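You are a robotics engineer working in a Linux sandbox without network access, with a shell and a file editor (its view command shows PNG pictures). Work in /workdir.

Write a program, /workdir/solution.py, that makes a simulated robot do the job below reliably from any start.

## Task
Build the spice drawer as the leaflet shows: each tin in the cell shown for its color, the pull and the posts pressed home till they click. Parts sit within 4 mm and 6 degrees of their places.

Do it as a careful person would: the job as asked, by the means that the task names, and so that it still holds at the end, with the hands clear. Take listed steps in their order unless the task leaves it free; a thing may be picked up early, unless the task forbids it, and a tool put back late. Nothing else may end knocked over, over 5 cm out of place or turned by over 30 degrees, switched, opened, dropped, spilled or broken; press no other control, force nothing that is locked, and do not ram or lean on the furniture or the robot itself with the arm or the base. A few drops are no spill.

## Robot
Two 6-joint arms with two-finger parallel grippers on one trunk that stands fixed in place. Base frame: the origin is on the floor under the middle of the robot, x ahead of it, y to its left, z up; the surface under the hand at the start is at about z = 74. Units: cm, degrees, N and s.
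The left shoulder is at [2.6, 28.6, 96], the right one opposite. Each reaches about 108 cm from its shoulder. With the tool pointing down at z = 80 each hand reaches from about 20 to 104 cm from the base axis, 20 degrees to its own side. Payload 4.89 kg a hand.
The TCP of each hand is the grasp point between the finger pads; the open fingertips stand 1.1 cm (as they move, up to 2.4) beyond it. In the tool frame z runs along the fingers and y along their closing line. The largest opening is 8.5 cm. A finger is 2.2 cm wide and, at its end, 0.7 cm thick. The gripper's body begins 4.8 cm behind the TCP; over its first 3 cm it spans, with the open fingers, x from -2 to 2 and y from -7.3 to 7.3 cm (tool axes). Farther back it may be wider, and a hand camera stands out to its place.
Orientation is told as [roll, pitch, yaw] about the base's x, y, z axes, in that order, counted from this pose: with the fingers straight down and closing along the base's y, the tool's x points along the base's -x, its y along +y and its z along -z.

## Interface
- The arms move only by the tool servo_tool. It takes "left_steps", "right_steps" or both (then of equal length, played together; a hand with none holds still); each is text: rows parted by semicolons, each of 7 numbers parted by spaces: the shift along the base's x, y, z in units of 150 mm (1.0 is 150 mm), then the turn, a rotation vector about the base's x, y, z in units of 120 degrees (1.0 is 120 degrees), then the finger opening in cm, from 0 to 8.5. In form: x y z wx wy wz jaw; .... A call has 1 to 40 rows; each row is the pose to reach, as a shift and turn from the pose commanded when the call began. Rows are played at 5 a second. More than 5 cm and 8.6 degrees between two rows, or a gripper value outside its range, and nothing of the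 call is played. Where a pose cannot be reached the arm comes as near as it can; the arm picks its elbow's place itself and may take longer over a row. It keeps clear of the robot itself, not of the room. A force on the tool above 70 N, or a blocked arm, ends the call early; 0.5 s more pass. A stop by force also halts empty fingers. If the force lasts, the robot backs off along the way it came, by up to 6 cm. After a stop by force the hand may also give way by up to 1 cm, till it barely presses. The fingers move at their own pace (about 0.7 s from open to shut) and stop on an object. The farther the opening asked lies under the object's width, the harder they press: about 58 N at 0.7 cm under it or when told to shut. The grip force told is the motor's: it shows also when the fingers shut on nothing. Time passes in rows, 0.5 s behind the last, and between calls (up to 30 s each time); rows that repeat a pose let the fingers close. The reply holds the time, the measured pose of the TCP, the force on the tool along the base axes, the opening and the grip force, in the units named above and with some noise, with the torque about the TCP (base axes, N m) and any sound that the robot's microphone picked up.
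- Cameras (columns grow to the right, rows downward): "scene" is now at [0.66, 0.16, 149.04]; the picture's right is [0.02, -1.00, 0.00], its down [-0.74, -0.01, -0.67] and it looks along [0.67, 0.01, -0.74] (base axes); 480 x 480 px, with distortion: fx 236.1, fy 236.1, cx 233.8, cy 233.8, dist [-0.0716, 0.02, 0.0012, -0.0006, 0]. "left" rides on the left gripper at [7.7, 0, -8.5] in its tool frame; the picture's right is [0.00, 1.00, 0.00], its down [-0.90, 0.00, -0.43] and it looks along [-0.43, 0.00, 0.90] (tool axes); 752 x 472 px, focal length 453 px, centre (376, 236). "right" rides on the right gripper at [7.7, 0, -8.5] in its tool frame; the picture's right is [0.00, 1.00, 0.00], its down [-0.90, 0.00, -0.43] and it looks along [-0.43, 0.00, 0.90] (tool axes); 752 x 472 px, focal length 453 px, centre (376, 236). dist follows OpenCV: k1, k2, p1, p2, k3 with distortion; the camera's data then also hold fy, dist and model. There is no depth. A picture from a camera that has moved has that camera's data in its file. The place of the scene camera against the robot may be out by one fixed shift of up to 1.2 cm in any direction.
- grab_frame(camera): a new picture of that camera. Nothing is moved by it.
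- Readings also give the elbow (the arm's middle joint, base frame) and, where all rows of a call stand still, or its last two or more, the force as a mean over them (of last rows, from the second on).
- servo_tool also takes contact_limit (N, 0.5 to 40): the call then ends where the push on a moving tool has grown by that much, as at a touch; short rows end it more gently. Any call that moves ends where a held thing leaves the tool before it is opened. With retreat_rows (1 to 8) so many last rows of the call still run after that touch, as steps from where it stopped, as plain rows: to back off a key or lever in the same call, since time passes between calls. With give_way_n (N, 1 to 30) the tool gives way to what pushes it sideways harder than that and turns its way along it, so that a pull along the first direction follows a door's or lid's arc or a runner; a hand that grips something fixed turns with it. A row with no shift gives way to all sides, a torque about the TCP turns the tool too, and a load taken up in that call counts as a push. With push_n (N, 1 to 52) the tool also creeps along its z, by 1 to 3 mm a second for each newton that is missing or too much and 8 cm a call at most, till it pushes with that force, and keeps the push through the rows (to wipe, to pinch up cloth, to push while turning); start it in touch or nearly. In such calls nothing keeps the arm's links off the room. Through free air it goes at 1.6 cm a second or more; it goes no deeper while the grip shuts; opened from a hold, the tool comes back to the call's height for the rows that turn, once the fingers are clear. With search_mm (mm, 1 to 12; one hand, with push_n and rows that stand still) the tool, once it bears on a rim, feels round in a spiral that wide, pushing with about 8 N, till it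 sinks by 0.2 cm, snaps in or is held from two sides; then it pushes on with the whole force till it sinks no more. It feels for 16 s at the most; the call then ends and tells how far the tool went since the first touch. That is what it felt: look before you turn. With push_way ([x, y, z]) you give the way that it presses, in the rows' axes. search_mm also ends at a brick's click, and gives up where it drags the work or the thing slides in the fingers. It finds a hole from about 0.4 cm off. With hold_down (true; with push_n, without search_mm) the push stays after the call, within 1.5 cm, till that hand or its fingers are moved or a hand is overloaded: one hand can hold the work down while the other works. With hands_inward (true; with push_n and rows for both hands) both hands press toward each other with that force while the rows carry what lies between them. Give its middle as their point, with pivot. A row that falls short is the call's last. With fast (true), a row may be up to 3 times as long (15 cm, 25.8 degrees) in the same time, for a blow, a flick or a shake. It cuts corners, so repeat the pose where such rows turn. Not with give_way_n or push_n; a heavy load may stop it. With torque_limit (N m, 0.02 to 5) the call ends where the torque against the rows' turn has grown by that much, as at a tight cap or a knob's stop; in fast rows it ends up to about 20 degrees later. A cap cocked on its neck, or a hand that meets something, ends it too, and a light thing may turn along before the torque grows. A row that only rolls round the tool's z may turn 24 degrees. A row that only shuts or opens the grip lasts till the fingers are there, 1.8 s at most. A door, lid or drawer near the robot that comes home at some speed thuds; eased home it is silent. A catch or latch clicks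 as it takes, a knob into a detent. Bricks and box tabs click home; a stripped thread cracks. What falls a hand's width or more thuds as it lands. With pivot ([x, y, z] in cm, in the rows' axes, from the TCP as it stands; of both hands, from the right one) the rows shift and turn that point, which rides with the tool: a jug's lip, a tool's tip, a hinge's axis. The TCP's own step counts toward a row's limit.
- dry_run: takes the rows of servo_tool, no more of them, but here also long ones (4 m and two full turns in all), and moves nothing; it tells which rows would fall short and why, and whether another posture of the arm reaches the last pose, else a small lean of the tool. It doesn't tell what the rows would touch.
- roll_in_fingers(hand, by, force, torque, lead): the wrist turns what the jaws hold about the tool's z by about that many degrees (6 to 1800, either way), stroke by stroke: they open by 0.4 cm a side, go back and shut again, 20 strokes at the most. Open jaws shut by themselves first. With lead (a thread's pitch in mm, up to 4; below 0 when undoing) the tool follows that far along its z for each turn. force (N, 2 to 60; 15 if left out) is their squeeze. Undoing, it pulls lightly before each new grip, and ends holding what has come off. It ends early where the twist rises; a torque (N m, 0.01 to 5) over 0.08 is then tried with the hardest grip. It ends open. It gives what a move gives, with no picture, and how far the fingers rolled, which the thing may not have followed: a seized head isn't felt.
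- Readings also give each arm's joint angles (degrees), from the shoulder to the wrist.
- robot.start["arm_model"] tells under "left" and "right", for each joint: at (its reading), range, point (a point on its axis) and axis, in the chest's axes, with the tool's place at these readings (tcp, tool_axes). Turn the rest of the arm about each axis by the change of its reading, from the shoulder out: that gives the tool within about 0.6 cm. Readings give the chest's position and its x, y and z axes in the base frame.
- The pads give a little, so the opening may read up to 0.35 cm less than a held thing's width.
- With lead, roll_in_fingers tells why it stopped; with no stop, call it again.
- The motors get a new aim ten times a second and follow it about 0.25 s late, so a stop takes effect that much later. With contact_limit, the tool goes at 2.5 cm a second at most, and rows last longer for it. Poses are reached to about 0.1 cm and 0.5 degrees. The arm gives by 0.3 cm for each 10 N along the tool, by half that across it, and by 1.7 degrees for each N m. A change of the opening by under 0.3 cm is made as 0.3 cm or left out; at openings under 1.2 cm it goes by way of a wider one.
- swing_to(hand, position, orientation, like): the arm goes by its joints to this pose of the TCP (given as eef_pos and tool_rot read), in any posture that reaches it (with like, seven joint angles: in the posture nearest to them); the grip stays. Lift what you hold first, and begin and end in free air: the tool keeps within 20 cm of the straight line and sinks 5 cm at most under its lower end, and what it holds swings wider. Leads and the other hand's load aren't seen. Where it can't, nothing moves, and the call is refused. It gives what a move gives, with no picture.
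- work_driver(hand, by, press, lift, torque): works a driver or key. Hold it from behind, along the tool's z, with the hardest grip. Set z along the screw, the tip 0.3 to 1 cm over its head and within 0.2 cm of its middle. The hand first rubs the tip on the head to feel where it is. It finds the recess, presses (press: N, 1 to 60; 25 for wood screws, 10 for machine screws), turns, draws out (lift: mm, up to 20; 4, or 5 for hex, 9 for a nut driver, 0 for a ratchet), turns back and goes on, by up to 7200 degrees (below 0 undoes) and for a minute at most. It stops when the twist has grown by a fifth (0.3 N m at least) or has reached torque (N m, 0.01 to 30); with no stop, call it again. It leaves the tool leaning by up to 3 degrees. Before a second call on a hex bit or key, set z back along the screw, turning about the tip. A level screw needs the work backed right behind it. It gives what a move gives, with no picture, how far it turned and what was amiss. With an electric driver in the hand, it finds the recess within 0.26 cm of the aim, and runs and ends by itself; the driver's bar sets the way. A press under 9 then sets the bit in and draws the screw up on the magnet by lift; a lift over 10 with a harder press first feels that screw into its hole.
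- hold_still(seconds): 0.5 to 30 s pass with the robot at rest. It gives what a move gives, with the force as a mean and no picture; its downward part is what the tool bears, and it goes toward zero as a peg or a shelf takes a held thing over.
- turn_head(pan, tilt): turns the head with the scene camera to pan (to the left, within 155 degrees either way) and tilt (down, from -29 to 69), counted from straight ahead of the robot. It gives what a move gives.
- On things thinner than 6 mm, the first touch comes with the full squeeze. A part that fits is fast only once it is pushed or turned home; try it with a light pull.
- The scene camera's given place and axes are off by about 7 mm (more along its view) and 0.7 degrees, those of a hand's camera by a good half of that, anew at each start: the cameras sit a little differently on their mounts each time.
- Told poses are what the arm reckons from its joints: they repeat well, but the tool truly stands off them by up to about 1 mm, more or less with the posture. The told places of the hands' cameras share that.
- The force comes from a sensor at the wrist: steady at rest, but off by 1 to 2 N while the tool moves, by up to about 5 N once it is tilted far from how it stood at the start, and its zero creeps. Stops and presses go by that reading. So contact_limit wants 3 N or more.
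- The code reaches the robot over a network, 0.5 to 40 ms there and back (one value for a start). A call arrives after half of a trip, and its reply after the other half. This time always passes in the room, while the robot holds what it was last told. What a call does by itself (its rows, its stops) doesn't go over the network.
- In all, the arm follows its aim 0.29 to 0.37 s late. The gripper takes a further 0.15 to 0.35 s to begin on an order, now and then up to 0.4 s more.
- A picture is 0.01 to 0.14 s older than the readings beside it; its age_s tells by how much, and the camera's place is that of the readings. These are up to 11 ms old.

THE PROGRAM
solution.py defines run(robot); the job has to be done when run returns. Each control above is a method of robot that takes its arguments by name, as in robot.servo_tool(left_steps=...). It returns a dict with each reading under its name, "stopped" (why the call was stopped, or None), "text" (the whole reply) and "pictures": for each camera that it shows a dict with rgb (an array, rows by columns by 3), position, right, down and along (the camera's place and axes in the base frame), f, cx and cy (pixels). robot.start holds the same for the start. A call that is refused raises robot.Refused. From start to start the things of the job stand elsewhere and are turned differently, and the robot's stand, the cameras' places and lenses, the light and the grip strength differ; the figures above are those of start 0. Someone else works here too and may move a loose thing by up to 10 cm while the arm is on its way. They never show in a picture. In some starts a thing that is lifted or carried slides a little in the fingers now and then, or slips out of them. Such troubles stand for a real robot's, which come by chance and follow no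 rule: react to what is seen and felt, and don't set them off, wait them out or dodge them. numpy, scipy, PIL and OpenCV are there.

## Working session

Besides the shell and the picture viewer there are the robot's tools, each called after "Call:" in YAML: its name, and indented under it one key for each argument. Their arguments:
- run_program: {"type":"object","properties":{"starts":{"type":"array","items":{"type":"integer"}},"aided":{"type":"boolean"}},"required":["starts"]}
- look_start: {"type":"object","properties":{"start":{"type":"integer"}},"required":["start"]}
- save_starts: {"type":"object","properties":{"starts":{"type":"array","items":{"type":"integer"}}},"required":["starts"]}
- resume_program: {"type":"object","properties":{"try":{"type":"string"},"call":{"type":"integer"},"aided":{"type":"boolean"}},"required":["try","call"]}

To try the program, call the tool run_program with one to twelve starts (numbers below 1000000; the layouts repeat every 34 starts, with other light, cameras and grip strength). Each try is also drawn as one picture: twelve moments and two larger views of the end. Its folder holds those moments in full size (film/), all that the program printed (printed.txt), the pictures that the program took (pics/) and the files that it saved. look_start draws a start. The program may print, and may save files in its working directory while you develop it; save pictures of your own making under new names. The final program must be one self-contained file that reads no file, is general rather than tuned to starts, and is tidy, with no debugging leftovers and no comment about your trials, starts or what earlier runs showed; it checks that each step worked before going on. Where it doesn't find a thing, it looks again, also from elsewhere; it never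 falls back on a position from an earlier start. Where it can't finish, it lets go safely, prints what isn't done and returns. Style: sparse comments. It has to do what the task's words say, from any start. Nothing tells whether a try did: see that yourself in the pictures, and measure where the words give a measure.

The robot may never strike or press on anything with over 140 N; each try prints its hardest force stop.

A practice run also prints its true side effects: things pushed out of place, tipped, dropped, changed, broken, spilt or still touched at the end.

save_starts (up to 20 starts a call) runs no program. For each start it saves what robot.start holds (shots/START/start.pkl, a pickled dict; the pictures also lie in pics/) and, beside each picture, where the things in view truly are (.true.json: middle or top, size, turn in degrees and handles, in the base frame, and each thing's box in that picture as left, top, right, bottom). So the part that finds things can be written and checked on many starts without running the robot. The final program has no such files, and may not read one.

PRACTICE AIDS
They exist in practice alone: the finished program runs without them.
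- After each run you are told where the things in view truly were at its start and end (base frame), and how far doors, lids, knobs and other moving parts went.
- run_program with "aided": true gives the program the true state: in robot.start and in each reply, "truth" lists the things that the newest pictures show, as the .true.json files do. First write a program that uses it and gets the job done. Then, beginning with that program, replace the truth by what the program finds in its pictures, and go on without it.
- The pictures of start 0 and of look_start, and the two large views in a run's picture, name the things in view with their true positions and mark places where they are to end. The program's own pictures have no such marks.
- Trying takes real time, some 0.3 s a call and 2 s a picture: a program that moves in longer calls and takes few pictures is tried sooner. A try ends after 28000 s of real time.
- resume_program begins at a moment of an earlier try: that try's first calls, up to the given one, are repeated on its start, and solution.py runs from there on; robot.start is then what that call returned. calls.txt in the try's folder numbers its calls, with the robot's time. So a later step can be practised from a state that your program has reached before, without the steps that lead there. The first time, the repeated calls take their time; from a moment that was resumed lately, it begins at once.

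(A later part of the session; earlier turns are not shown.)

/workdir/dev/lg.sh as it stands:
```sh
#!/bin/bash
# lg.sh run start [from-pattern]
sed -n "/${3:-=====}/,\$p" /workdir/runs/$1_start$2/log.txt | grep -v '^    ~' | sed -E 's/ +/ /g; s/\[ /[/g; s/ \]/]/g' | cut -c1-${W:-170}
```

Call:
run_program:
  starts: [103,107,110,113,116,119,123,125,128,131,133,135]

```text
start 103: the program ran to its end; ended at 896 s after 534 calls; force stops 0; side effects: none; picture: runs/023_start103/film.png
truly, at the start (base frame, cm): spice drawer box middle [68.6, 4.3, 77.1], turned 82.0 degrees; long divider middle [86.9, 2.0, 77.3], turned -96.0 degrees; long divider middle [90.4, 1.6, 77.3], turned -96.0 degrees; short divider middle [77.9, 42.9, 77.3], turned -26.0 degrees; short divider middle [76.2, 39.4, 77.3], turned -26.0 degrees; short divider middle [74.6, 36.0, 77.3], turned -26.0 degrees; slotted drawer front middle [71.7, 26.4, 80.6], turned -92.0 degrees; paprika tin middle [60.7, -28.5, 77.9], turned 178.0 degrees; basil tin middle [94.4, -28.3, 77.9], turned 8.0 degrees; curry tin middle [62.1, -18.6, 77.9], turned -36.0 degrees; salt tin middle [72.1, -27.2, 77.9], turned -84.0 degrees; gallery rail middle [80.5, -40.1, 76.1], turned 18.0 degrees; gallery rail middle [81.8, -44.1, 76.1], turned 18.0 degrees; edge pull middle [93.0, 45.5, 74.9], turned -30.0 degrees; rail post middle [81.2, -18.6, 78.1], turned -81.0 degrees; rail post middle [81.9, -22.8, 78.1], turned -81.0 degrees
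truly, at the end (base frame, cm): spice drawer box middle [68.8, 4.2, 77.1], turned 83.0 degrees; long divider middle [72.1, 4.3, 77.5], turned -97.0 degrees; long divider middle [65.6, 5.2, 77.5], turned -97.0 degrees; short divider middle [68.0, -1.8, 77.5], turned -7.0 degrees; short divider middle [69.7, 11.3, 77.5], turned -7.0 degrees; short divider middle [68.8, 4.7, 77.5], turned -7.0 degrees; slotted drawer front middle [66.9, -10.7, 80.2], turned 83.0 degrees; paprika tin middle [67.6, -5.0, 78.7], turned 171.0 degrees; basil tin middle [61.8, 2.3, 78.7], turned 1.0 degrees; curry tin middle [75.8, 7.2, 78.7], turned -43.0 degrees; salt tin middle [70.1, 14.7, 78.7], turned -78.0 degrees; gallery rail middle [79.2, 3.5, 84.3], turned 83.0 degrees; gallery rail middle [58.6, 6.1, 84.3], turned 83.0 degrees; edge pull middle [66.6, -11.4, 85.4], turned 83.0 degrees
The spice drawer is built.

start 107: the program ran to its end; ended at 760 s after 473 calls; force stops 0; side effects: none; picture: runs/023_start107/film.png
truly, at the start (base frame, cm): spice drawer box middle [69.0, 4.2, 77.1], turned -93.0 degrees; long divider middle [89.3, 2.7, 77.3], turned -94.0 degrees; long divider middle [92.8, 2.4, 77.3], turned -94.0 degrees; short divider middle [72.5, 43.1, 77.3], turned 5.0 degrees; short divider middle [72.8, 39.3, 77.3], turned 5.0 degrees; short divider middle [73.2, 35.5, 77.3], turned 5.0 degrees; slotted drawer front middle [70.6, 25.4, 80.6], turned -88.0 degrees; paprika tin middle [66.7, -20.9, 77.9], turned 85.0 degrees; basil tin middle [67.7, -29.6, 77.9], turned -87.0 degrees; curry tin middle [84.1, -18.0, 77.9], turned 3.0 degrees; salt tin middle [70.7, -49.1, 77.9], turned 150.0 degrees; gallery rail middle [74.4,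 -37.5, 76.1], turned 2.0 degrees; gallery rail middle [74.5, -41.7, 76.1], turned 2.0 degrees; edge pull middle [91.1, 23.8, 74.9], turned 148.0 degrees; rail post middle [76.2, -19.8, 78.1], turned -90.0 degrees; rail post middle [76.3, -24.0, 78.1], turned -90.0 degrees
truly, at the end (base frame, cm): spice drawer box middle [69.0, 4.3, 77.1], turned -93.0 degrees; long divider middle [65.7, 4.0, 77.5], turned -93.0 degrees; long divider middle [72.3, 3.6, 77.5], turned -93.0 degrees; short divider middle [69.3, 10.4, 77.5], turned -3.0 degrees; short divider middle [68.6, -2.8, 77.5], turned -3.0 degrees; short divider middle [69.0, 3.8, 77.5], turned -3.0 degrees; slotted drawer front middle [69.8, 19.3, 80.2], turned -93.0 degrees; paprika tin middle [69.7, 13.6, 78.7], turned 83.0 degrees; basil tin middle [75.7, 6.8, 78.7], turned -89.0 degrees; curry tin middle [62.3, 0.9, 78.7], turned 1.0 degrees; salt tin middle [68.4, -5.9, 78.7], turned 148.0 degrees; gallery rail middle [58.6, 4.3, 84.3], turned 87.0 degrees; gallery rail middle [79.4, 3.2, 84.3], turned 87.0 degrees; edge pull middle [69.8, 20.1, 85.2], turned -93.0 degrees; rail post middle [58.1, -6.7, 81.9], turned -91.0 degrees
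The spice drawer is built.

start 110: the program ran to its end; ended at 763 s after 479 calls; force stops 0; side effects: none; picture: runs/023_start110/film.png
truly, at the start (base frame, cm): spice drawer box middle [69.6, 4.9, 77.1], turned -88.0 degrees; long divider middle [89.7, 3.7, 77.3], turned -88.0 degrees; long divider middle [93.3, 3.8, 77.3], turned -88.0 degrees; short divider middle [69.9, 45.0, 77.3], turned -12.0 degrees; short divider middle [69.0, 41.3, 77.3], turned -12.0 degrees; short divider middle [68.2, 37.6, 77.3], turned -12.0 degrees; slotted drawer front middle [83.2, 25.4, 80.6], turned -85.0 degrees; paprika tin middle [91.3, -41.4, 77.9], turned 90.0 degrees; basil tin middle [103.3, -28.1, 77.9], turned -111.0 degrees; curry tin middle [92.2, -23.1, 77.9], turned -167.0 degrees; salt tin middle [69.5, -27.9, 77.9], turned -83.0 degrees; gallery rail middle [71.3, -36.7, 76.1], turned -2.0 degrees; gallery rail middle [71.2, -40.9, 76.1], turned -2.0 degrees; edge pull middle [89.0, 39.3, 74.9], turned 118.0 degrees; rail post middle [82.1, -18.7, 78.1], turned -82.0 degrees; rail post middle [82.7, -22.8, 78.1], turned -82.0 degrees
truly, at the end (base frame, cm): spice drawer box middle [69.6, 4.8, 77.1], turned -88.0 degrees; long divider middle [66.3, 4.2, 77.5], turned -88.0 degrees; long divider middle [72.9, 4.5, 77.5], turned -88.0 degrees; short divider middle [69.6, 4.4, 77.5], turned 2.0 degrees; short divider middle [69.4, 10.9, 77.5], turned 2.0 degrees; short divider middle [69.9, -2.2, 77.5], turned 2.0 degrees; slotted drawer front middle [69.0, 19.8, 80.2], turned -88.0 degrees; paprika tin middle [69.2, 14.3, 78.7], turned 92.0 degrees; basil tin middle [76.1, 7.8, 78.7], turned -79.0 degrees; curry tin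 middle [63.1, 0.8, 78.7], turned -166.0 degrees; salt tin middle [69.8, -5.6, 78.7], turned -82.0 degrees; gallery rail middle [80.0, 4.6, 84.3], turned 92.0 degrees; gallery rail middle [59.2, 4.0, 84.3], turned -88.0 degrees; edge pull middle [69.0, 20.6, 85.2], turned -88.0 degrees; rail post middle [59.6, -7.0, 81.9], turned -88.0 degrees; slotted rest middle [69.0, 41.3, 75.2], turned -12.0 degrees
The spice drawer is built.

start 113: the program ran to its end; ended at 903 s after 522 calls; force stops 0; side effects: none; picture: runs/023_start113/film.png
truly, at the start (base frame, cm): spice drawer box middle [69.6, 4.9, 77.1], turned -89.0 degrees; long divider middle [89.5, -1.1, 77.3], turned -77.0 degrees; long divider middle [93.0, -0.3, 77.3], turned -77.0 degrees; short divider middle [75.4, 43.7, 77.3], turned -37.0 degrees; short divider middle [73.1, 40.7, 77.3], turned -37.0 degrees; short divider middle [70.8, 37.6, 77.3], turned -37.0 degrees; slotted drawer front middle [72.2, 25.4, 80.6], turned -92.0 degrees; paprika tin middle [60.3, -21.2, 77.9], turned -124.0 degrees; basil tin middle [71.8, -19.7, 77.9], turned 158.0 degrees; curry tin middle [78.4, -51.7, 77.9], turned 91.0 degrees; salt tin middle [92.9, -28.3, 77.9], turned -100.0 degrees; gallery rail middle [62.8, -34.1, 76.1], turned 27.0 degrees; gallery rail middle [64.7, -37.9, 76.1], turned 27.0 degrees; edge pull middle [108.8, 34.2, 74.9], turned -157.0 degrees; rail post middle [83.8, -18.4, 78.1], turned -88.0 degrees; rail post middle [83.9, -22.6, 78.1], turned -88.0 degrees
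truly, at the end (base frame, cm): spice drawer box middle [69.7, 4.8, 77.1], turned -89.0 degrees; long divider middle [66.4, 4.3, 77.5], turned -89.0 degrees; long divider middle [73.0, 4.4, 77.5], turned -89.0 degrees; short divider middle [69.5, 10.9, 77.5], turned 1.0 degrees; short divider middle [69.7, 4.3, 77.5], turned 1.0 degrees; short divider middle [69.8, -2.3, 77.5], turned 1.0 degrees; slotted drawer front middle [69.4, 19.9, 80.2], turned -89.0 degrees; paprika tin middle [69.4, 14.2, 78.7], turned -121.0 degrees; basil tin middle [76.2, 7.8, 78.7], turned 159.0 degrees; curry tin middle [63.2, 0.8, 78.7], turned 92.0 degrees; salt tin middle [69.9, -5.7, 78.7], turned -99.0 degrees; gallery rail middle [80.1, 4.6, 84.3], turned 91.0 degrees; gallery rail middle [59.3, 4.1, 84.3], turned 91.0 degrees; edge pull middle [69.4, 20.7, 85.2], turned -89.0 degrees; rail post middle [59.6, -6.9, 81.9], turned -92.0 degrees; rail post middle [59.0, 15.1, 81.9], turned -89.0 degrees
The spice drawer is built.

start 116: the program ran to its end; ended at 885 s after 549 calls; force stops 0; side effects: none; picture: runs/023_start116/film.png
truly, at the start (base frame, cm): spice drawer box middle [70.3, -1.1, 77.1], turned -83.0 degrees; long divider middle [88.5, -4.3, 77.3], turned -90.0 degrees; long divider middle [92.1, -4.3, 77.3], turned -90.0 degrees; short divider middle [76.1, 40.0, 77.3], turned -12.0 degrees; short divider middle [75.3, 36.3, 77.3], turned -12.0 degrees; short divider middle [74.5, 32.6, 77.3], turned -12.0 degrees; slotted drawer front middle [72.1, 21.3, 80.6], turned -96.0 degrees; paprika tin middle [63.0, -34.0, 77.9], turned -120.0 degrees; basil tin middle [98.6, -31.1, 77.9], turned -25.0 degrees; curry tin middle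 [73.4, -23.5, 77.9], turned -61.0 degrees; salt tin middle [75.2, -34.5, 77.9], turned -89.0 degrees; gallery rail middle [74.3, -46.5, 76.1], turned 26.0 degrees; gallery rail middle [76.1, -50.2, 76.1], turned 26.0 degrees; edge pull middle [97.3, 26.7, 74.9], turned -47.0 degrees; rail post middle [82.4, -23.5, 78.1], turned -84.0 degrees; rail post middle [82.8, -27.7, 78.1], turned -84.0 degrees
truly, at the end (base frame, cm): spice drawer box middle [70.4, -1.1, 77.1], turned -83.0 degrees; long divider middle [67.2, -2.0, 77.5], turned -83.0 degrees; long divider middle [73.7, -1.2, 77.5], turned -83.0 degrees; short divider middle [70.5, -1.6, 77.5], turned 7.0 degrees; short divider middle [69.6, 5.0, 77.5], turned 7.0 degrees; short divider middle [71.2, -8.2, 77.5], turned 7.0 degrees; slotted drawer front middle [68.6, 13.7, 80.2], turned -83.0 degrees; paprika tin middle [69.2, 8.3, 78.7], turned -113.0 degrees; basil tin middle [76.6, 2.4, 78.7], turned -18.0 degrees; curry tin middle [64.2, -5.6, 78.7], turned -54.0 degrees; salt tin middle [71.5, -11.3, 78.7], turned -82.0 degrees; gallery rail middle [60.1, -2.9, 84.3], turned 97.0 degrees; gallery rail middle [80.8, -0.3, 84.3], turned 97.0 degrees; edge pull middle [68.5, 14.5, 85.2], turned -83.0 degrees; rail post middle [82.1, -11.3, 81.9], turned -82.0 degrees; rail post middle [79.4, 10.6, 81.9], turned -83.0 degrees
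The spice drawer is built.

start 119: the program ran to its end; ended at 802 s after 475 calls; force stops 0; side effects: none; picture: runs/023_start119/film.png
truly, at the start (base frame, cm): spice drawer box middle [67.0, 1.5, 77.1], turned -91.0 degrees; long divider middle [85.3, -1.9, 77.3], turned -73.0 degrees; long divider middle [88.8, -0.9, 77.3], turned -73.0 degrees; short divider middle [65.4, 41.4, 77.3], turned 21.0 degrees; short divider middle [66.7, 37.8, 77.3], turned 21.0 degrees; short divider middle [68.1, 34.3, 77.3], turned 21.0 degrees; slotted drawer front middle [67.6, 22.8, 80.6], turned -94.0 degrees; paprika tin middle [74.9, -21.5, 77.9], turned -114.0 degrees; basil tin middle [96.4, -25.6, 77.9], turned -142.0 degrees; curry tin middle [59.3, -25.5, 77.9], turned -42.0 degrees; salt tin middle [66.8, -49.2, 77.9], turned -134.0 degrees; gallery rail middle [74.0, -36.7, 76.1], turned 0.0 degrees; gallery rail middle [74.0, -40.9, 76.1], turned 0.0 degrees; edge pull middle [93.4, 42.5, 74.9], turned 118.0 degrees; rail post middle [85.7, -18.2, 78.1], turned -92.0 degrees; rail post middle [85.6, -22.4, 78.1], turned -92.0 degrees
truly, at the end (base frame, cm): spice drawer box middle [67.0, 1.5, 77.1], turned -91.0 degrees; long divider middle [63.7, 1.0, 77.5], turned -91.0 degrees; long divider middle [70.3, 0.9, 77.5], turned -91.0 degrees; short divider middle [67.2, 7.6, 77.5], turned -1.0 degrees; short divider middle [67.0, 1.0, 77.5], turned -1.0 degrees; short divider middle [67.0, -5.6, 77.5], turned -1.0 degrees; slotted drawer front middle [67.3, 16.5, 80.2], turned -91.0 degrees; paprika tin middle [67.1, 10.8, 78.7], turned -116.0 degrees; basil tin middle [73.6, 4.2, 78.7], turned -144.0 degrees; curry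 tin middle [60.2, -2.2, 78.7], turned -45.0 degrees; salt tin middle [66.8, -8.8, 78.7], turned -135.0 degrees; gallery rail middle [77.4, 0.9, 84.3], turned 89.0 degrees; gallery rail middle [56.6, 1.2, 84.3], turned 89.0 degrees; edge pull middle [67.3, 17.2, 85.2], turned -91.0 degrees; rail post middle [56.4, -9.8, 81.9], turned -90.0 degrees; slotted rest middle [66.7, 37.8, 75.2], turned 21.0 degrees
The spice drawer is built.

start 123: the program ran to its end; ended at 900 s after 537 calls; force stops 0; side effects: none; picture: runs/023_start123/film.png
truly, at the start (base frame, cm): spice drawer box middle [68.4, 3.0, 77.1], turned 3.0 degrees; long divider middle [90.5, 4.3, 77.3], turned -82.0 degrees; long divider middle [94.1, 4.8, 77.3], turned -82.0 degrees; short divider middle [77.8, 38.1, 77.3], turned 2.0 degrees; short divider middle [77.9, 34.3, 77.3], turned 2.0 degrees; short divider middle [78.0, 30.5, 77.3], turned 2.0 degrees; slotted drawer front middle [70.3, 21.1, 80.6], turned -97.0 degrees; paprika tin middle [67.8, -16.8, 77.9], turned 169.0 degrees; basil tin middle [89.0, -32.8, 77.9], turned -131.0 degrees; curry tin middle [63.9, -25.7, 77.9], turned -43.0 degrees; salt tin middle [58.3, -16.4, 77.9], turned -100.0 degrees; gallery rail middle [73.4, -46.9, 76.1], turned 24.0 degrees; gallery rail middle [75.1, -50.7, 76.1], turned 24.0 degrees; edge pull middle [94.5, 27.7, 74.9], turned 2.0 degrees; rail post middle [75.9, -19.2, 78.1], turned -82.0 degrees; rail post middle [76.4, -23.4, 78.1], turned -82.0 degrees
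truly, at the end (base frame, cm): spice drawer box middle [68.4, 3.1, 77.1], turned 3.0 degrees; long divider middle [69.1, -0.2, 77.5], turned -177.0 degrees; long divider middle [68.7, 6.4, 77.5], turned -177.0 degrees; short divider middle [75.5, 3.5, 77.5], turned -87.0 degrees; short divider middle [68.9, 3.1, 77.5], turned -87.0 degrees; short divider middle [62.3, 2.8, 77.5], turned -87.0 degrees; slotted drawer front middle [53.4, 2.4, 80.2], turned 3.0 degrees; paprika tin middle [58.9, 2.6, 78.7], turned 171.0 degrees; basil tin middle [65.4, 9.4, 78.7], turned -129.0 degrees; curry tin middle [72.6, -3.3, 78.7], turned -45.0 degrees; salt tin middle [78.8, 3.6, 78.7], turned -97.0 degrees; gallery rail middle [69.5, -7.3, 84.3], turned 3.0 degrees; gallery rail middle [68.4, 13.5, 84.3], turned -177.0 degrees; edge pull middle [52.6, 2.3, 85.2], turned 3.0 degrees; rail post middle [58.4, -7.9, 81.9], turned -71.0 degrees
The spice drawer is built.

start 125: the program ran to its end; ended at 1279 s after 753 calls; force stops 0; side effects: none; picture: runs/023_start125/film.png
truly, at the start (base frame, cm): spice drawer box middle [76.1, 5.5, 77.1], turned -92.0 degrees; long divider middle [94.1, 4.8, 77.3], turned -96.0 degrees; long divider middle [97.7, 4.4, 77.3], turned -96.0 degrees; short divider middle [74.7, 45.0, 77.3], turned -14.0 degrees; short divider middle [73.8, 41.3, 77.3], turned -14.0 degrees; short divider middle [72.9, 37.6, 77.3], turned -14.0 degrees; slotted drawer front middle [77.4, 26.2, 80.6], turned -85.0 degrees; paprika tin middle [73.2, -31.7, 77.9], turned -62.0 degrees; basil tin middle [80.4, -22.2, 77.9], turned -96.0 degrees; curry tin middle [70.0, -22.5, 77.9], turned 15.0 degrees; salt tin middle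 [101.1, -24.1, 77.9], turned 96.0 degrees; gallery rail middle [87.3, -39.1, 76.1], turned 3.0 degrees; gallery rail middle [87.5, -43.3, 76.1], turned 3.0 degrees; edge pull middle [106.1, 39.1, 74.9], turned 121.0 degrees; rail post middle [90.7, -18.4, 78.1], turned -96.0 degrees; rail post middle [90.3, -22.6, 78.1], turned -96.0 degrees
truly, at the end (base frame, cm): spice drawer box middle [76.1, 5.5, 77.1], turned -92.0 degrees; long divider middle [72.8, 5.0, 77.5], turned -92.0 degrees; long divider middle [79.4, 4.8, 77.5], turned -92.0 degrees; short divider middle [76.4, 11.5, 77.5], turned -2.0 degrees; short divider middle [75.9, -1.6, 77.5], turned -2.0 degrees; short divider middle [76.1, 5.0, 77.5], turned -2.0 degrees; slotted drawer front middle [76.6, 20.4, 80.2], turned -92.0 degrees; paprika tin middle [76.3, 14.7, 78.7], turned -63.0 degrees; basil tin middle [82.8, 8.1, 78.7], turned -98.0 degrees; curry tin middle [69.4, 1.9, 78.7], turned 13.0 degrees; salt tin middle [75.8, -5.0, 78.7], turned 109.0 degrees; gallery rail middle [87.3, -39.1, 76.1], turned 3.0 degrees; gallery rail middle [87.5, -43.3, 76.1], turned 3.0 degrees; edge pull middle [76.7, 21.2, 85.2], turned -92.0 degrees; rail post middle [91.0, -18.5, 78.1], turned -96.0 degrees; rail post middle [90.5, -22.6, 78.1], turned -93.0 degrees
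Stopped: the box is not where it was. Not fitted: post, post, rail, rail.

start 128: the program ran to its end; ended at 1318 s after 773 calls; force stops 0; side effects: none; picture: runs/023_start128/film.png
truly, at the start (base frame, cm): spice drawer box middle [76.4, 3.6, 77.1], turned -92.0 degrees; long divider middle [93.9, 0.2, 77.3], turned -88.0 degrees; long divider middle [97.5, 0.4, 77.3], turned -88.0 degrees; short divider middle [71.1, 45.5, 77.3], turned 33.0 degrees; short divider middle [73.2, 42.3, 77.3], turned 33.0 degrees; short divider middle [75.3, 39.2, 77.3], turned 33.0 degrees; slotted drawer front middle [74.2, 23.3, 80.6], turned -90.0 degrees; paprika tin middle [63.8, -32.5, 77.9], turned -20.0 degrees; basil tin middle [75.3, -19.0, 77.9], turned -114.0 degrees; curry tin middle [66.5, -18.4, 77.9], turned -15.0 degrees; salt tin middle [81.2, -27.8, 77.9], turned -84.0 degrees; gallery rail middle [82.9, -38.3, 76.1], turned -13.0 degrees; gallery rail middle [81.9, -42.4, 76.1], turned -13.0 degrees; edge pull middle [89.8, 39.6, 74.9], turned -39.0 degrees; slotted rest middle [74.2, 23.3, 75.2], turned 0.0 degrees; slotted rest middle [73.2, 42.3, 75.2], turned 33.0 degrees
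truly, at the end (base frame, cm): spice drawer box middle [76.4, 3.6, 77.1], turned -92.0 degrees; long divider middle [73.1, 3.2, 77.5], turned -92.0 degrees; long divider middle [79.7, 3.0, 77.5], turned -92.0 degrees; short divider middle [76.1, -3.4, 77.5], turned -2.0 degrees; short divider middle [76.7, 9.7, 77.5], turned -2.0 degrees; short divider middle [76.4, 3.1, 77.5], turned -2.0 degrees; slotted drawer front middle [77.0, 18.6, 80.2], turned -92.0 degrees; paprika tin middle [76.8, 13.0, 78.7], turned -21.0 degrees; basil tin middle [83.2, 6.1, 78.7], turned -117.0 degrees; curry tin middle [69.7, 0.1, 78.7], turned -17.0 degrees; salt tin middle [76.1, -6.7, 78.7], turned -86.0 degrees; gallery rail middle [82.9, -38.3, 76.1], turned -13.0 degrees; gallery rail middle [81.9, -42.4, 76.1], turned -13.0 degrees; edge pull middle [77.0, 19.4, 85.2], turned -92.0 degrees; rail post middle [65.6, -7.5, 81.9], turned -123.0 degrees; rail post middle [66.4, 14.5, 81.9], turned -134.0 degrees
Stopped: the box is not where it was. Not fitted: post, post, rail, rail.

start 131: the program ran to its end; ended at 1245 s after 554 calls; force stops 0; side effects: none; picture: runs/023_start131/film.png
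truly, at the start (base frame, cm): spice drawer box middle [72.4, -1.5, 77.1], turned -94.0 degrees; long divider middle [89.8, -3.3, 77.3], turned -96.0 degrees; long divider middle [93.3, -3.6, 77.3], turned -96.0 degrees; short divider middle [73.5, 37.7, 77.3], turned 7.0 degrees; short divider middle [74.0, 33.9, 77.3], turned 7.0 degrees; short divider middle [74.4, 30.1, 77.3], turned 7.0 degrees; slotted drawer front middle [82.3, 20.6, 80.6], turned -99.0 degrees; paprika tin middle [63.2, -23.9, 77.9], turned -3.0 degrees; basil tin middle [80.5, -26.3, 77.9], turned -32.0 degrees; curry tin middle [98.2, -44.8, 77.9], turned -116.0 degrees; salt tin middle [68.3, -33.3, 77.9], turned -137.0 degrees; gallery rail middle [75.5, -42.4, 76.1], turned 2.0 degrees; gallery rail middle [75.6, -46.6, 76.1], turned 2.0 degrees; edge pull middle [98.1, 29.6, 74.9], turned 178.0 degrees; rail post middle [90.8, -22.5, 78.1], turned -99.0 degrees; rail post middle [90.1, -26.7, 78.1], turned -99.0 degrees
truly, at the end (base frame, cm): spice drawer box middle [73.7, 37.2, 79.5], turned -84.0 degrees; long divider middle [70.5, 36.4, 79.9], turned -84.0 degrees; long divider middle [77.1, 37.1, 79.9], turned -84.0 degrees; short divider middle [73.1, 43.3, 79.9], turned 6.0 degrees; short divider middle [73.8, 36.7, 79.9], turned 6.0 degrees; short divider middle [74.4, 30.2, 79.9], turned 6.0 degrees; slotted drawer front middle [80.9, 12.0, 76.9], turned -88.0 degrees; paprika tin middle [63.2, -23.9, 77.9], turned -3.0 degrees; basil tin middle [80.5, -26.3, 77.9], turned -32.0 degrees; curry tin middle [98.2, -44.8, 77.9], turned -116.0 degrees; salt tin middle [68.3, -33.3, 77.9], turned -137.0 degrees; gallery rail middle [75.5, -42.4, 76.1], turned 2.0 degrees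; gallery rail middle [75.6, -46.6, 76.1], turned 2.0 degrees; edge pull middle [98.1, 29.6, 74.9], turned 178.0 degrees; rail post middle [90.8, -22.5, 78.1], turned -99.0 degrees; rail post middle [90.1, -26.7, 78.1], turned -99.0 degrees
Stopped: the box is not where it was. Not fitted: front, blue tin, yellow tin, green tin, red tin, short divider, post, post, post, post, rail, rail, pull.

start 133: the program ran to its end; ended at 1051 s after 649 calls; force stops 0; side effects: none; picture: runs/023_start133/film.png
truly, at the start (base frame, cm): spice drawer box middle [75.7, 5.3, 77.1], turned -85.0 degrees; long divider middle [95.2, 0.9, 77.3], turned -93.0 degrees; long divider middle [98.8, 0.7, 77.3], turned -93.0 degrees; short divider middle [78.3, 45.7, 77.3], turned 5.0 degrees; short divider middle [78.7, 41.9, 77.3], turned 5.0 degrees; short divider middle [79.0, 38.1, 77.3], turned 5.0 degrees; slotted drawer front middle [77.6, 26.9, 80.6], turned -91.0 degrees; paprika tin middle [70.7, -17.1, 77.9], turned -97.0 degrees; basil tin middle [69.2, -25.6, 77.9], turned -119.0 degrees; curry tin middle [94.1, -26.9, 77.9], turned -73.0 degrees; salt tin middle [74.8, -47.6, 77.9], turned 80.0 degrees; gallery rail middle [77.9, -35.9, 76.1], turned 1.0 degrees; gallery rail middle [78.0, -40.1, 76.1], turned 1.0 degrees; edge pull middle [95.8, 33.3, 74.9], turned 157.0 degrees; rail post middle [83.8, -14.9, 78.1], turned -89.0 degrees; rail post middle [83.9, -19.1, 78.1], turned -89.0 degrees
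truly, at the end (base frame, cm): spice drawer box middle [75.7, 5.3, 77.1], turned -85.0 degrees; long divider middle [72.5, 4.6, 77.5], turned -85.0 degrees; long divider middle [79.1, 5.1, 77.5], turned -85.0 degrees; short divider middle [75.3, 11.4, 77.5], turned 5.0 degrees; short divider middle [76.3, -1.8, 77.5], turned 5.0 degrees; short divider middle [75.8, 4.8, 77.5], turned 5.0 degrees; slotted drawer front middle [74.5, 20.3, 80.2], turned -85.0 degrees; paprika tin middle [75.0, 14.7, 78.7], turned -92.0 degrees; basil tin middle [82.1, 8.6, 78.7], turned -114.0 degrees; curry tin middle [69.5, 1.0, 78.7], turned -68.0 degrees; salt tin middle [76.6, -4.9, 78.7], turned 84.0 degrees; gallery rail middle [65.5, 4.0, 84.3], turned -85.0 degrees; gallery rail middle [86.1, 5.6, 84.3], turned 95.0 degrees; edge pull middle [74.4, 21.0, 85.2], turned -85.0 degrees; rail post middle [85.2, 16.6, 81.9], turned -11.0 degrees; rail post middle [66.3, -7.0, 81.9], turned -85.0 degrees
The spice drawer is built.

start 135: the program ran to its end; ended at 903 s after 550 calls; force stops 0; side effects: none; picture: runs/023_start135/film.png
truly, at the start (base frame, cm): spice drawer box middle [75.8, -5.1, 77.1], turned 86.0 degrees; long divider middle [93.6, -2.3, 77.3], turned -83.0 degrees; long divider middle [97.2, -1.9, 77.3], turned -83.0 degrees; short divider middle [81.0, 30.8, 77.3], turned -2.0 degrees; short divider middle [80.8, 27.0, 77.3], turned -2.0 degrees; short divider middle [80.7, 23.2, 77.3], turned -2.0 degrees; slotted drawer front middle [81.1, 15.5, 80.6], turned -90.0 degrees; paprika tin middle [70.0, -35.7, 77.9], turned -128.0 degrees; basil tin middle [79.8, -35.2, 77.9], turned -145.0 degrees; curry tin middle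 [97.8, -39.4, 77.9], turned -105.0 degrees; salt tin middle [71.0, -60.0, 77.9], turned -127.0 degrees; gallery rail middle [86.4, -46.5, 76.1], turned 3.0 degrees; gallery rail middle [86.6, -50.7, 76.1], turned 3.0 degrees; edge pull middle [97.7, 29.7, 74.9], turned 148.0 degrees; rail post middle [96.7, -19.8, 78.1], turned -108.0 degrees; rail post middle [94.1, -27.8, 78.1], turned -108.0 degrees
truly, at the end (base frame, cm): spice drawer box middle [75.9, -5.2, 77.1], turned 86.0 degrees; long divider middle [79.3, -4.9, 77.5], turned -94.0 degrees; long divider middle [72.7, -4.4, 77.5], turned -94.0 degrees; short divider middle [76.0, -4.7, 77.5], turned -4.0 degrees; short divider middle [75.5, -11.2, 77.5], turned -4.0 degrees; short divider middle [76.4, 1.9, 77.5], turned -4.0 degrees; slotted drawer front middle [75.0, -20.1, 80.2], turned 86.0 degrees; paprika tin middle [75.3, -14.5, 78.7], turned -135.0 degrees; basil tin middle [69.1, -7.5, 78.7], turned -150.0 degrees; curry tin middle [82.9, -1.8, 78.7], turned -96.0 degrees; salt tin middle [76.7, 5.4, 78.7], turned -132.0 degrees; gallery rail middle [65.6, -4.0, 84.3], turned 86.0 degrees; gallery rail middle [86.4, -5.4, 84.3], turned 86.0 degrees; edge pull middle [74.9, -20.9, 85.2], turned 86.0 degrees; rail post middle [66.3, 7.0, 81.9], turned -94.0 degrees; rail post middle [64.8, -14.9, 81.9], turned -49.0 degrees
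The spice drawer is built.
```

```bash
cd /workdir; dev/lg.sh 023 131 | grep -v depth | sed -n 1,75p | cut -c1-150
```

```text
===== long divider
chose long divider right 3.2 w 0.6 grip [-0.36 0. -0.16] [180. 15. 0.] at [-95.66 15. 0.] 2.2 0
sight long divider #45 q 0.78 n 97 [0.03 0.04 0.11]
in hand #51 q 0.70 n 37 [-0. 0.02 0.15] loose 0.76 [0. -0.23 -1.]
box q 0.94 n 152 [0.02 0.02 -0.02 -0.02] [0.01 0. 0.01 0.02]
in hand #54 q 0.67 n 37 [0. 0.02 0.17] loose 0.74 [-0.01 -0.34 -2.13]
base q 0.89 n 87 [-0. 0. -0.02 -0.01] [0.01 0. 0.01 0.02]
 left 0.02
seated #66 q 0.80 n 88 [-0.04 -0.02 -0.05 0. 0.29 -0.06]
===== long divider
chose long divider right 5.1 w 0.6 grip [-0.7 0. -0.29] [180. 30. 0.] at [-95.68 30. 0.] 2.2 0
sight long divider #68 q 0.82 n 99 [0. 0.04 0.05]
in hand #74 q 0.74 n 35 [0. -0.01 -0.04] loose 0.76 [0.01 0.04 1.17]
box q 0.90 n 205 [0.01 0.03 -0.01 0.04] [0. 0. 0.01 0.02]
in hand #77 q 0.68 n 35 [0. 0. -0.07] loose 0.70 [0.01 0.01 0.87]
base q 0.92 n 118 [-0.01 -0.02 -0. -0.02] [0. 0. 0. 0.02]
 left -0.01
seated #91 q 0.84 n 83 [0.05 0.06 -0.13 -0. -0.61 0.05]
===== short divider
chose short divider left 0.7 w 0.6 grip [-5.5 0. -0.01] [0. -0. 0.] at [6.6 -0. -0.] 2.2 0
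sight short divider #94 q 0.88 n 72 [0.03 0.01 0.05]
in hand #100 q 0.72 n 24 [0.01 -0. -0.] loose 0.71 [0.13 -0.67 1.7]
box q 0.85 n 117 [-0.01 -0.02 0.02 0.08] [0. 0.01 0.01 0.03]
in hand #103 q 0.66 n 24 [0.01 -0.02 -0.08] loose 0.72 [0.03 -0.65 3.22]
base q 0.79 n 88 [0.01 0.04 -0.02 -0.02] [0.01 0.01 0.01 0.03]
 left 0.01
seated #117 q 0.94 n 42 [0. 0.07 -0.07 -0. -0.55 0.01]
===== short divider
chose short divider left 0.1 w 0.6 grip [-5.5 0. -0.01] [0. -0. 0.] at [6.68 -0. 0.] 2.2 0
sight short divider #119 q 0.87 n 78 [0.03 0.03 -0.05]
in hand #125 q 0.75 n 25 [0. -0.01 -0.03] loose 0.75 [0.1 -0.53 1.41]
box q 0.84 n 115 [-0.01 -0.05 0. 0.01] [0. 0.01 0.01 0.03]
in hand #128 q 0.73 n 25 [0. -0.01 -0.03] loose 0.73 [0.02 -0.82 4.04]
base q 0.85 n 103 [-0.01 0.05 0.02 -0.02] [0. 0. 0.01 0.02]
 left 0.03
seated #140 q 0.84 n 64 [0.04 0. 0.33 -0. -1.33 0.01]
===== short divider
chose short divider left 1.6 w 0.6 grip [0. 0. -0.01] [0. -0. 0.] at [6.67 -0. 0.] 2.2 0
sight short divider #142 q 0.91 n 59 [-0.68 -0.01 -0.12]
in hand #148 q 0.57 n 16 [0. -0.08 0.14] loose 0.92 [0. -0.72 -4.57]
 SLID
box q 0.85 n 107 [0.01 -0.01 0. -0.] [0. 0.01 0.01 0.03]
in hand #151 q 0.83 n 15 [0. 0. 0.02] loose 0.87 [0. 0.09 -2.67]
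base q 0.74 n 41 [0.02 0.02 -0. 0.02] [0.01 0.02 0.02 0.07]
 left 3.2
in hand #163 q 0.49 n 16 [0. 0.01 -0.14] loose 0.90 [-0. 0.19 6.57]
 SLID
box q 0.83 n 112 [-0.03 -0.01 0.01 -0.03] [0. 0.01 0.01 0.03]
in hand #166 q 0.83 n 16 [0. 0. 0.01] loose 0.76 [0. 0.05 2.9]
base q 0.76 n 42 [0.02 0.05 0.01 -0.1] [0.01 0.02 0.02 0.06]
 left 3.0
in hand #177 q 0.89 n 16 [0. 0. -0.01] loose 0.90 [0. 0.05 -0.59]
box q 0.86 n 135 [-0.03 -0.04 0.01 0.06] [0. 0.01 0.01 0.03]
in hand #180 q 0.84 n 16 [0. 0. 0.02] loose 0.76 [0. 0.05 2.65]
base q 0.77 n 45 [0.02 0.04 0.01 -0.1] [0.01 0.02 0.02 0.05]
 left 2.71
TROUBLE the short divider would not go in
in hand #191 q 0.64 n 17 [0. -0.03 -0.] loose 0.96 [0. -0.84 -1.71]
 SLID
 sweep 0 0.3
 sweep 0.15 0.3
 sweep -0.3 0.3
 sweep 0.45 0.4
 sweep -0.6 0.4
box again q 0.03 [0.18 0.19 0. 0. -0. -0.13]
hunt short divider ['#259', '#261', '#263'] q 0.55 off 7.3 [73.44 37.31 80.69] [-0. -0.45 0.9]
which way up 4.8
found short divider [73.44 37.31 80.69] [-173.73 0.08 -26.44]
===== short divider
chose short divider left 3.9 w 0.6 grip [0. 0. -0.11] [180. -0. 0.] at [6.27 -0.08 26.44] 2.2 0
TROUBLE the fingers missed the short divider
box again q 0.18 [0.18 -0.04 -0. 0. -0. -0.14]
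hunt short divider ['#290', '#292', '#294'] q 0.68 off 0.6 [73.63 36.76 79.99] [-0. -0.02 1.]
which way up 26.4
found short divider [73.63 36.76 79.99] [-173.92 0. -0.]
```

```bash
cd /workdir; dev/lg.sh 023 125 "===== post" | grep -v depth | sed -n 1,45p | cut -c1-150; echo; dev/lg.sh 023 128 "===== post" | grep -v depth | sed -n 1,36p | cut -c1-150; echo;  dev/lg.sh 023 103 "===== pull" | sed -n 1,28p | cut -c1-150
```

```text
===== post
chose post right 0.0 w 1.4 grip [0. 0. -0.9] [-15. -0. 0.] at [69.18 -0. -0.] 2.8 0
sight post #356 q 0.45 n 47 [0.01 -0.07 0.]
in hand #362 q 0.66 n 30 [-0.01 -0.04 0.] loose 0.70 [0.12 -0.15 0.53]
box q 0.69 n 103 [0.01 0.07 -0. -0.06] [0.01 0.01 0.01 0.05]
in hand #365 q 0.65 n 30 [-0.01 -0.04 0.] loose 0.69 [0.09 -0.11 0.24]
base q 0.74 n 39 [-0.05 -0.01 -0.01 -0.01] [0.01 0.01 0.02 0.06]
 left 0.12
 press -0.01 [0.2 -0.9 13.1] 0
 press -0.02 [-1.1 -0.8 21.8] 0
 press -0.19 [-5.4 -2.4 27.] 1
seated #383 q 0.81 n 38 [0.23 -0.05 -0.52 0. 0.86 0.]
===== post
chose post right 0.0 w 1.4 grip [0. 0. -0.9] [60. -0. 0.] at [144.18 0. -0.] 2.8 0
sight post #385 q 0.64 n 46 [0.07 -0.01 0.]
in hand #391 q 0.64 n 32 [-0.03 -0.09 0.] loose 0.75 [0.12 -0.17 0.43]
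box q 0.86 n 102 [-0. -0.04 -0.04 0.03] [0.01 0.01 0.02 0.03]
in hand #394 q 0.67 n 30 [-0.02 -0.09 0.] loose 0.75 [0.14 -0.19 0.59]
base q 0.79 n 65 [-0.02 -0.01 -0.01 -0.01] [0.01 0.01 0.01 0.03]
 left 0.11
 press -0.02 [-3.8 -1.4 15.2] 0
 press -0.09 [-6.9 -2.4 21.8] 1
seated #410 q 0.66 n 37 [0.11 0.2 -0.57 -0. -0.16 -0.]
===== post
chose post right 3.9 w 1.4 grip [-0.52 0.52 -1.11] [135. 32. 0.] at [-140.82 32. -0.] 2.8 0
sight post #413 q 0.67 n 25 [0.04 0.01 0.]
in hand #419 q 0.32 n 23 [0. -0.06 0.] loose 0.28 [-0.12 -2.08 -6.34]
box q 0.47 n 7 [0.33 0.16 0. -0.44] [0.25 0.26 0.04 1.2]
TROUBLE the box is not where it was
in hand #421 q 0.46 n 21 [-0.02 -0.05 0.] loose 0.52 [-0.02 -0.1 -0.45]
box again q 0.74 [0.07 0.03 0. 0. -0. -0.08]
===== post
chose post right 4.5 w 1.4 grip [-0.52 0.52 -1.11] [135. 32. 0.] at [-140.7 32. -0.] 2.8 0
sight post #453 q 0.55 n 26 [-0.03 0. 0.]
in hand #459 q 0.33 n 21 [-0.01 -0.02 0.] loose 0.31 [-0.16 -0.03 -7.17]
box q 0.68 n 10 [-0.01 0.04 -0. -0.] [0.07 0.1 0.04 0.46]
TROUBLE the box is not where it was
in hand #461 q 0.38 n 21 [-0.03 -0.02 0.] loose 0.40 [-0.07 0.1 -0.81]
box again q 0.73 [0.05 0.04 0. 0. -0. -0.12]
===== post
chose post right 4.5 w 1.4 grip [-0.52 0.52 -1.11] [135. 32. 0.] at [-140.74 32. -0.] 2.8 0
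sight post #493 q 0.63 n 25 [-0.07 0.01 0.]
in hand #499 q 0.33 n 23 [-0.02 -0.04 0.] loose 0.28 [-0.02 -1.98 -2.35]
box q 0.31 n 13 [0.21 0.51 -0. -0.62] [0.3 0.32 0.04 1.65]
TROUBLE the box is not where it was

===== post
chose post right 0.0 w 1.4 grip [0. 0. -0.9] [45. -0. 0.] at [103.46 0. 0.] 2.8 0
sight post #370 q 0.67 n 47 [0.01 0.01 0.]
in hand #376 q 0.68 n 30 [0.06 0.03 0.] loose 0.71 [0.13 -0.07 0.54]
box q 0.91 n 85 [0.02 0.01 -0.05 -0.07] [0.01 0.01 0.02 0.05]
in hand #379 q 0.66 n 28 [0.07 0.03 0.] loose 0.69 [0.06 0.03 0.14]
base q 0.85 n 61 [-0. -0. -0.02 -0.01] [0.01 0.01 0.02 0.06]
 sweep 0 0.3
 left 0.09
 press -0.01 [-3.5 -1.3 12.6] 0
 press -0.13 [-5.2 -1.3 18.7] 1
seated #398 q 0.66 n 38 [0.15 0.14 -0.38 -0. 0.4 0.]
===== post
chose post right 0.9 w 1.4 grip [0. 0. -0.9] [165. -0. 0.] at [-136.54 -0. 0.] 2.8 0
sight post #401 q 0.81 n 47 [0.01 0.01 0.]
in hand #407 q 0.85 n 30 [0.05 0.02 0.] loose 0.86 [0.06 -0. 0.11]
box q 0.85 n 81 [-0.02 0.03 -0.05 0.09] [0.01 0.01 0.03 0.05]
in hand #410 q 0.72 n 30 [0.05 0.02 0.] loose 0.72 [0.08 -0.02 0.12]
base q 0.81 n 66 [-0.02 -0.02 -0.01 -0.02] [0.01 0.01 0.01 0.05]
 left 0.13
 press -0.02 [-4.3 -1.3 14.9] 0
 press -0.14 [-6.7 -2. 21.9] 1
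seated #426 q 0.82 n 40 [-0.1 0.04 -0.26 0. -0.11 0.]
===== post
chose post right 3.8 w 1.4 grip [-0.72 0.19 -1.11] [165. 32. 0.] at [-136.54 32. 0.] 2.8 0
sight post #428 q 0.84 n 26 [-0.01 0.04 0.]
in hand #434 q 0.57 n 21 [0.05 0.04 0.] loose 0.58 [0.05 -0.05 -0.4]
box q 0.92 n 7 [0.17 0.07 0. 0.32] [0.13 0.15 0.04 0.69]
TROUBLE the box is not where it was
in hand #436 q 0.82 n 21 [0.04 0.04 0.] loose 0.85 [0.05 -0.13 -0.29]
box again q 0.82 [-0. 0.04 -0. 0. 0. -0.05]
===== post
chose post right 4.4 w 1.4 grip [-0.72 0.19 -1.11] [165. 32. 0.] at [-136.63 32. -0.] 2.8 0
sight post #467 q 0.85 n 25 [0.05 -0.08 0.]
in hand #473 q 0.51 n 21 [0.01 0.08 0.] loose 0.60 [-0.18 0.07 -8.55]
box q 0.91 n 7 [-0.08 -0.02 0. -0.08] [0.08 0.11 0.04 0.51]

===== pull
chose pull left 1.5 w 3.8 grip [0. 0. 1.] [0. -0. 0.] at [-119.44 0. -0.] 5.8 0
sight pull #192 q 0.53 n 53 [0.02 -0.06 -0.45]
in hand #198 q 0.32 n 49 [-0.02 0.15 -0.4] loose 0.67 [0.18 -0.64 -0.15]
 SLID
pull leg 0.68
box q 0.67 n 76 [-0.02 -0. 0.01 -0.1] [0.01 0.01 0.01 0.04]
in hand #201 q 0.67 n 48 [-0. 0. -0.19] loose 0.70 [-0.13 0.14 0.39]
pull leg 0.53
base q 0.83 n 20 [0.07 -0.1 -0. 0.02] [0.01 0.01 0.02 0.06]
 depth -0.44 at [-0.03 0.02] F [0. 0. 0.] M [0. 0. 0.]
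 depth -0.12 at [-0.06 0.03] F [0.15 -0.38 -0.2] M [0.06 0.03 0.]
 depth -0.00 at [-0.02 0.01] F [-0.42 -0.66 0.1] M [0.09 -0.06 -0.01]
 depth 0.25 at [-0. 0.04] F [0.35 -0.36 0.] M [0.04 0.05 -0.01]
 depth 0.46 at [-0.03 0.04] F [0.09 -0.69 -0.5] M [0.09 0.01 0.]
 depth 0.69 at [-0.02 0.04] F [0.8 -0.7 -0.7] M [0.09 0.12 -0.01]
 left 0.15
 press -0.15 [0.2 0.3 10.3] 0
 press -0.19 [-2.2 0.9 18.] 0
 press -0.2 [-4.6 2. 25.4] 0
 press -0.22 [-6.7 3.8 32.6] 0
 press -0.26 [-8.2 3.5 42.4] 0
 press -0.37 [-8.6 3.7 43.3] 0
 press -0.47 [-8.5 3.7 43.] 0
 press -0.64 [-5.4 4. 44.5] 0
seated #224 q 0.71 n 53 [-0.08 -0.03 -0.02 -0. 2.22 -0.17]
 press -0.03 [-1.6 1. 9.3] 0
 press -0.05 [-2.6 2.1 17.2] 0
```

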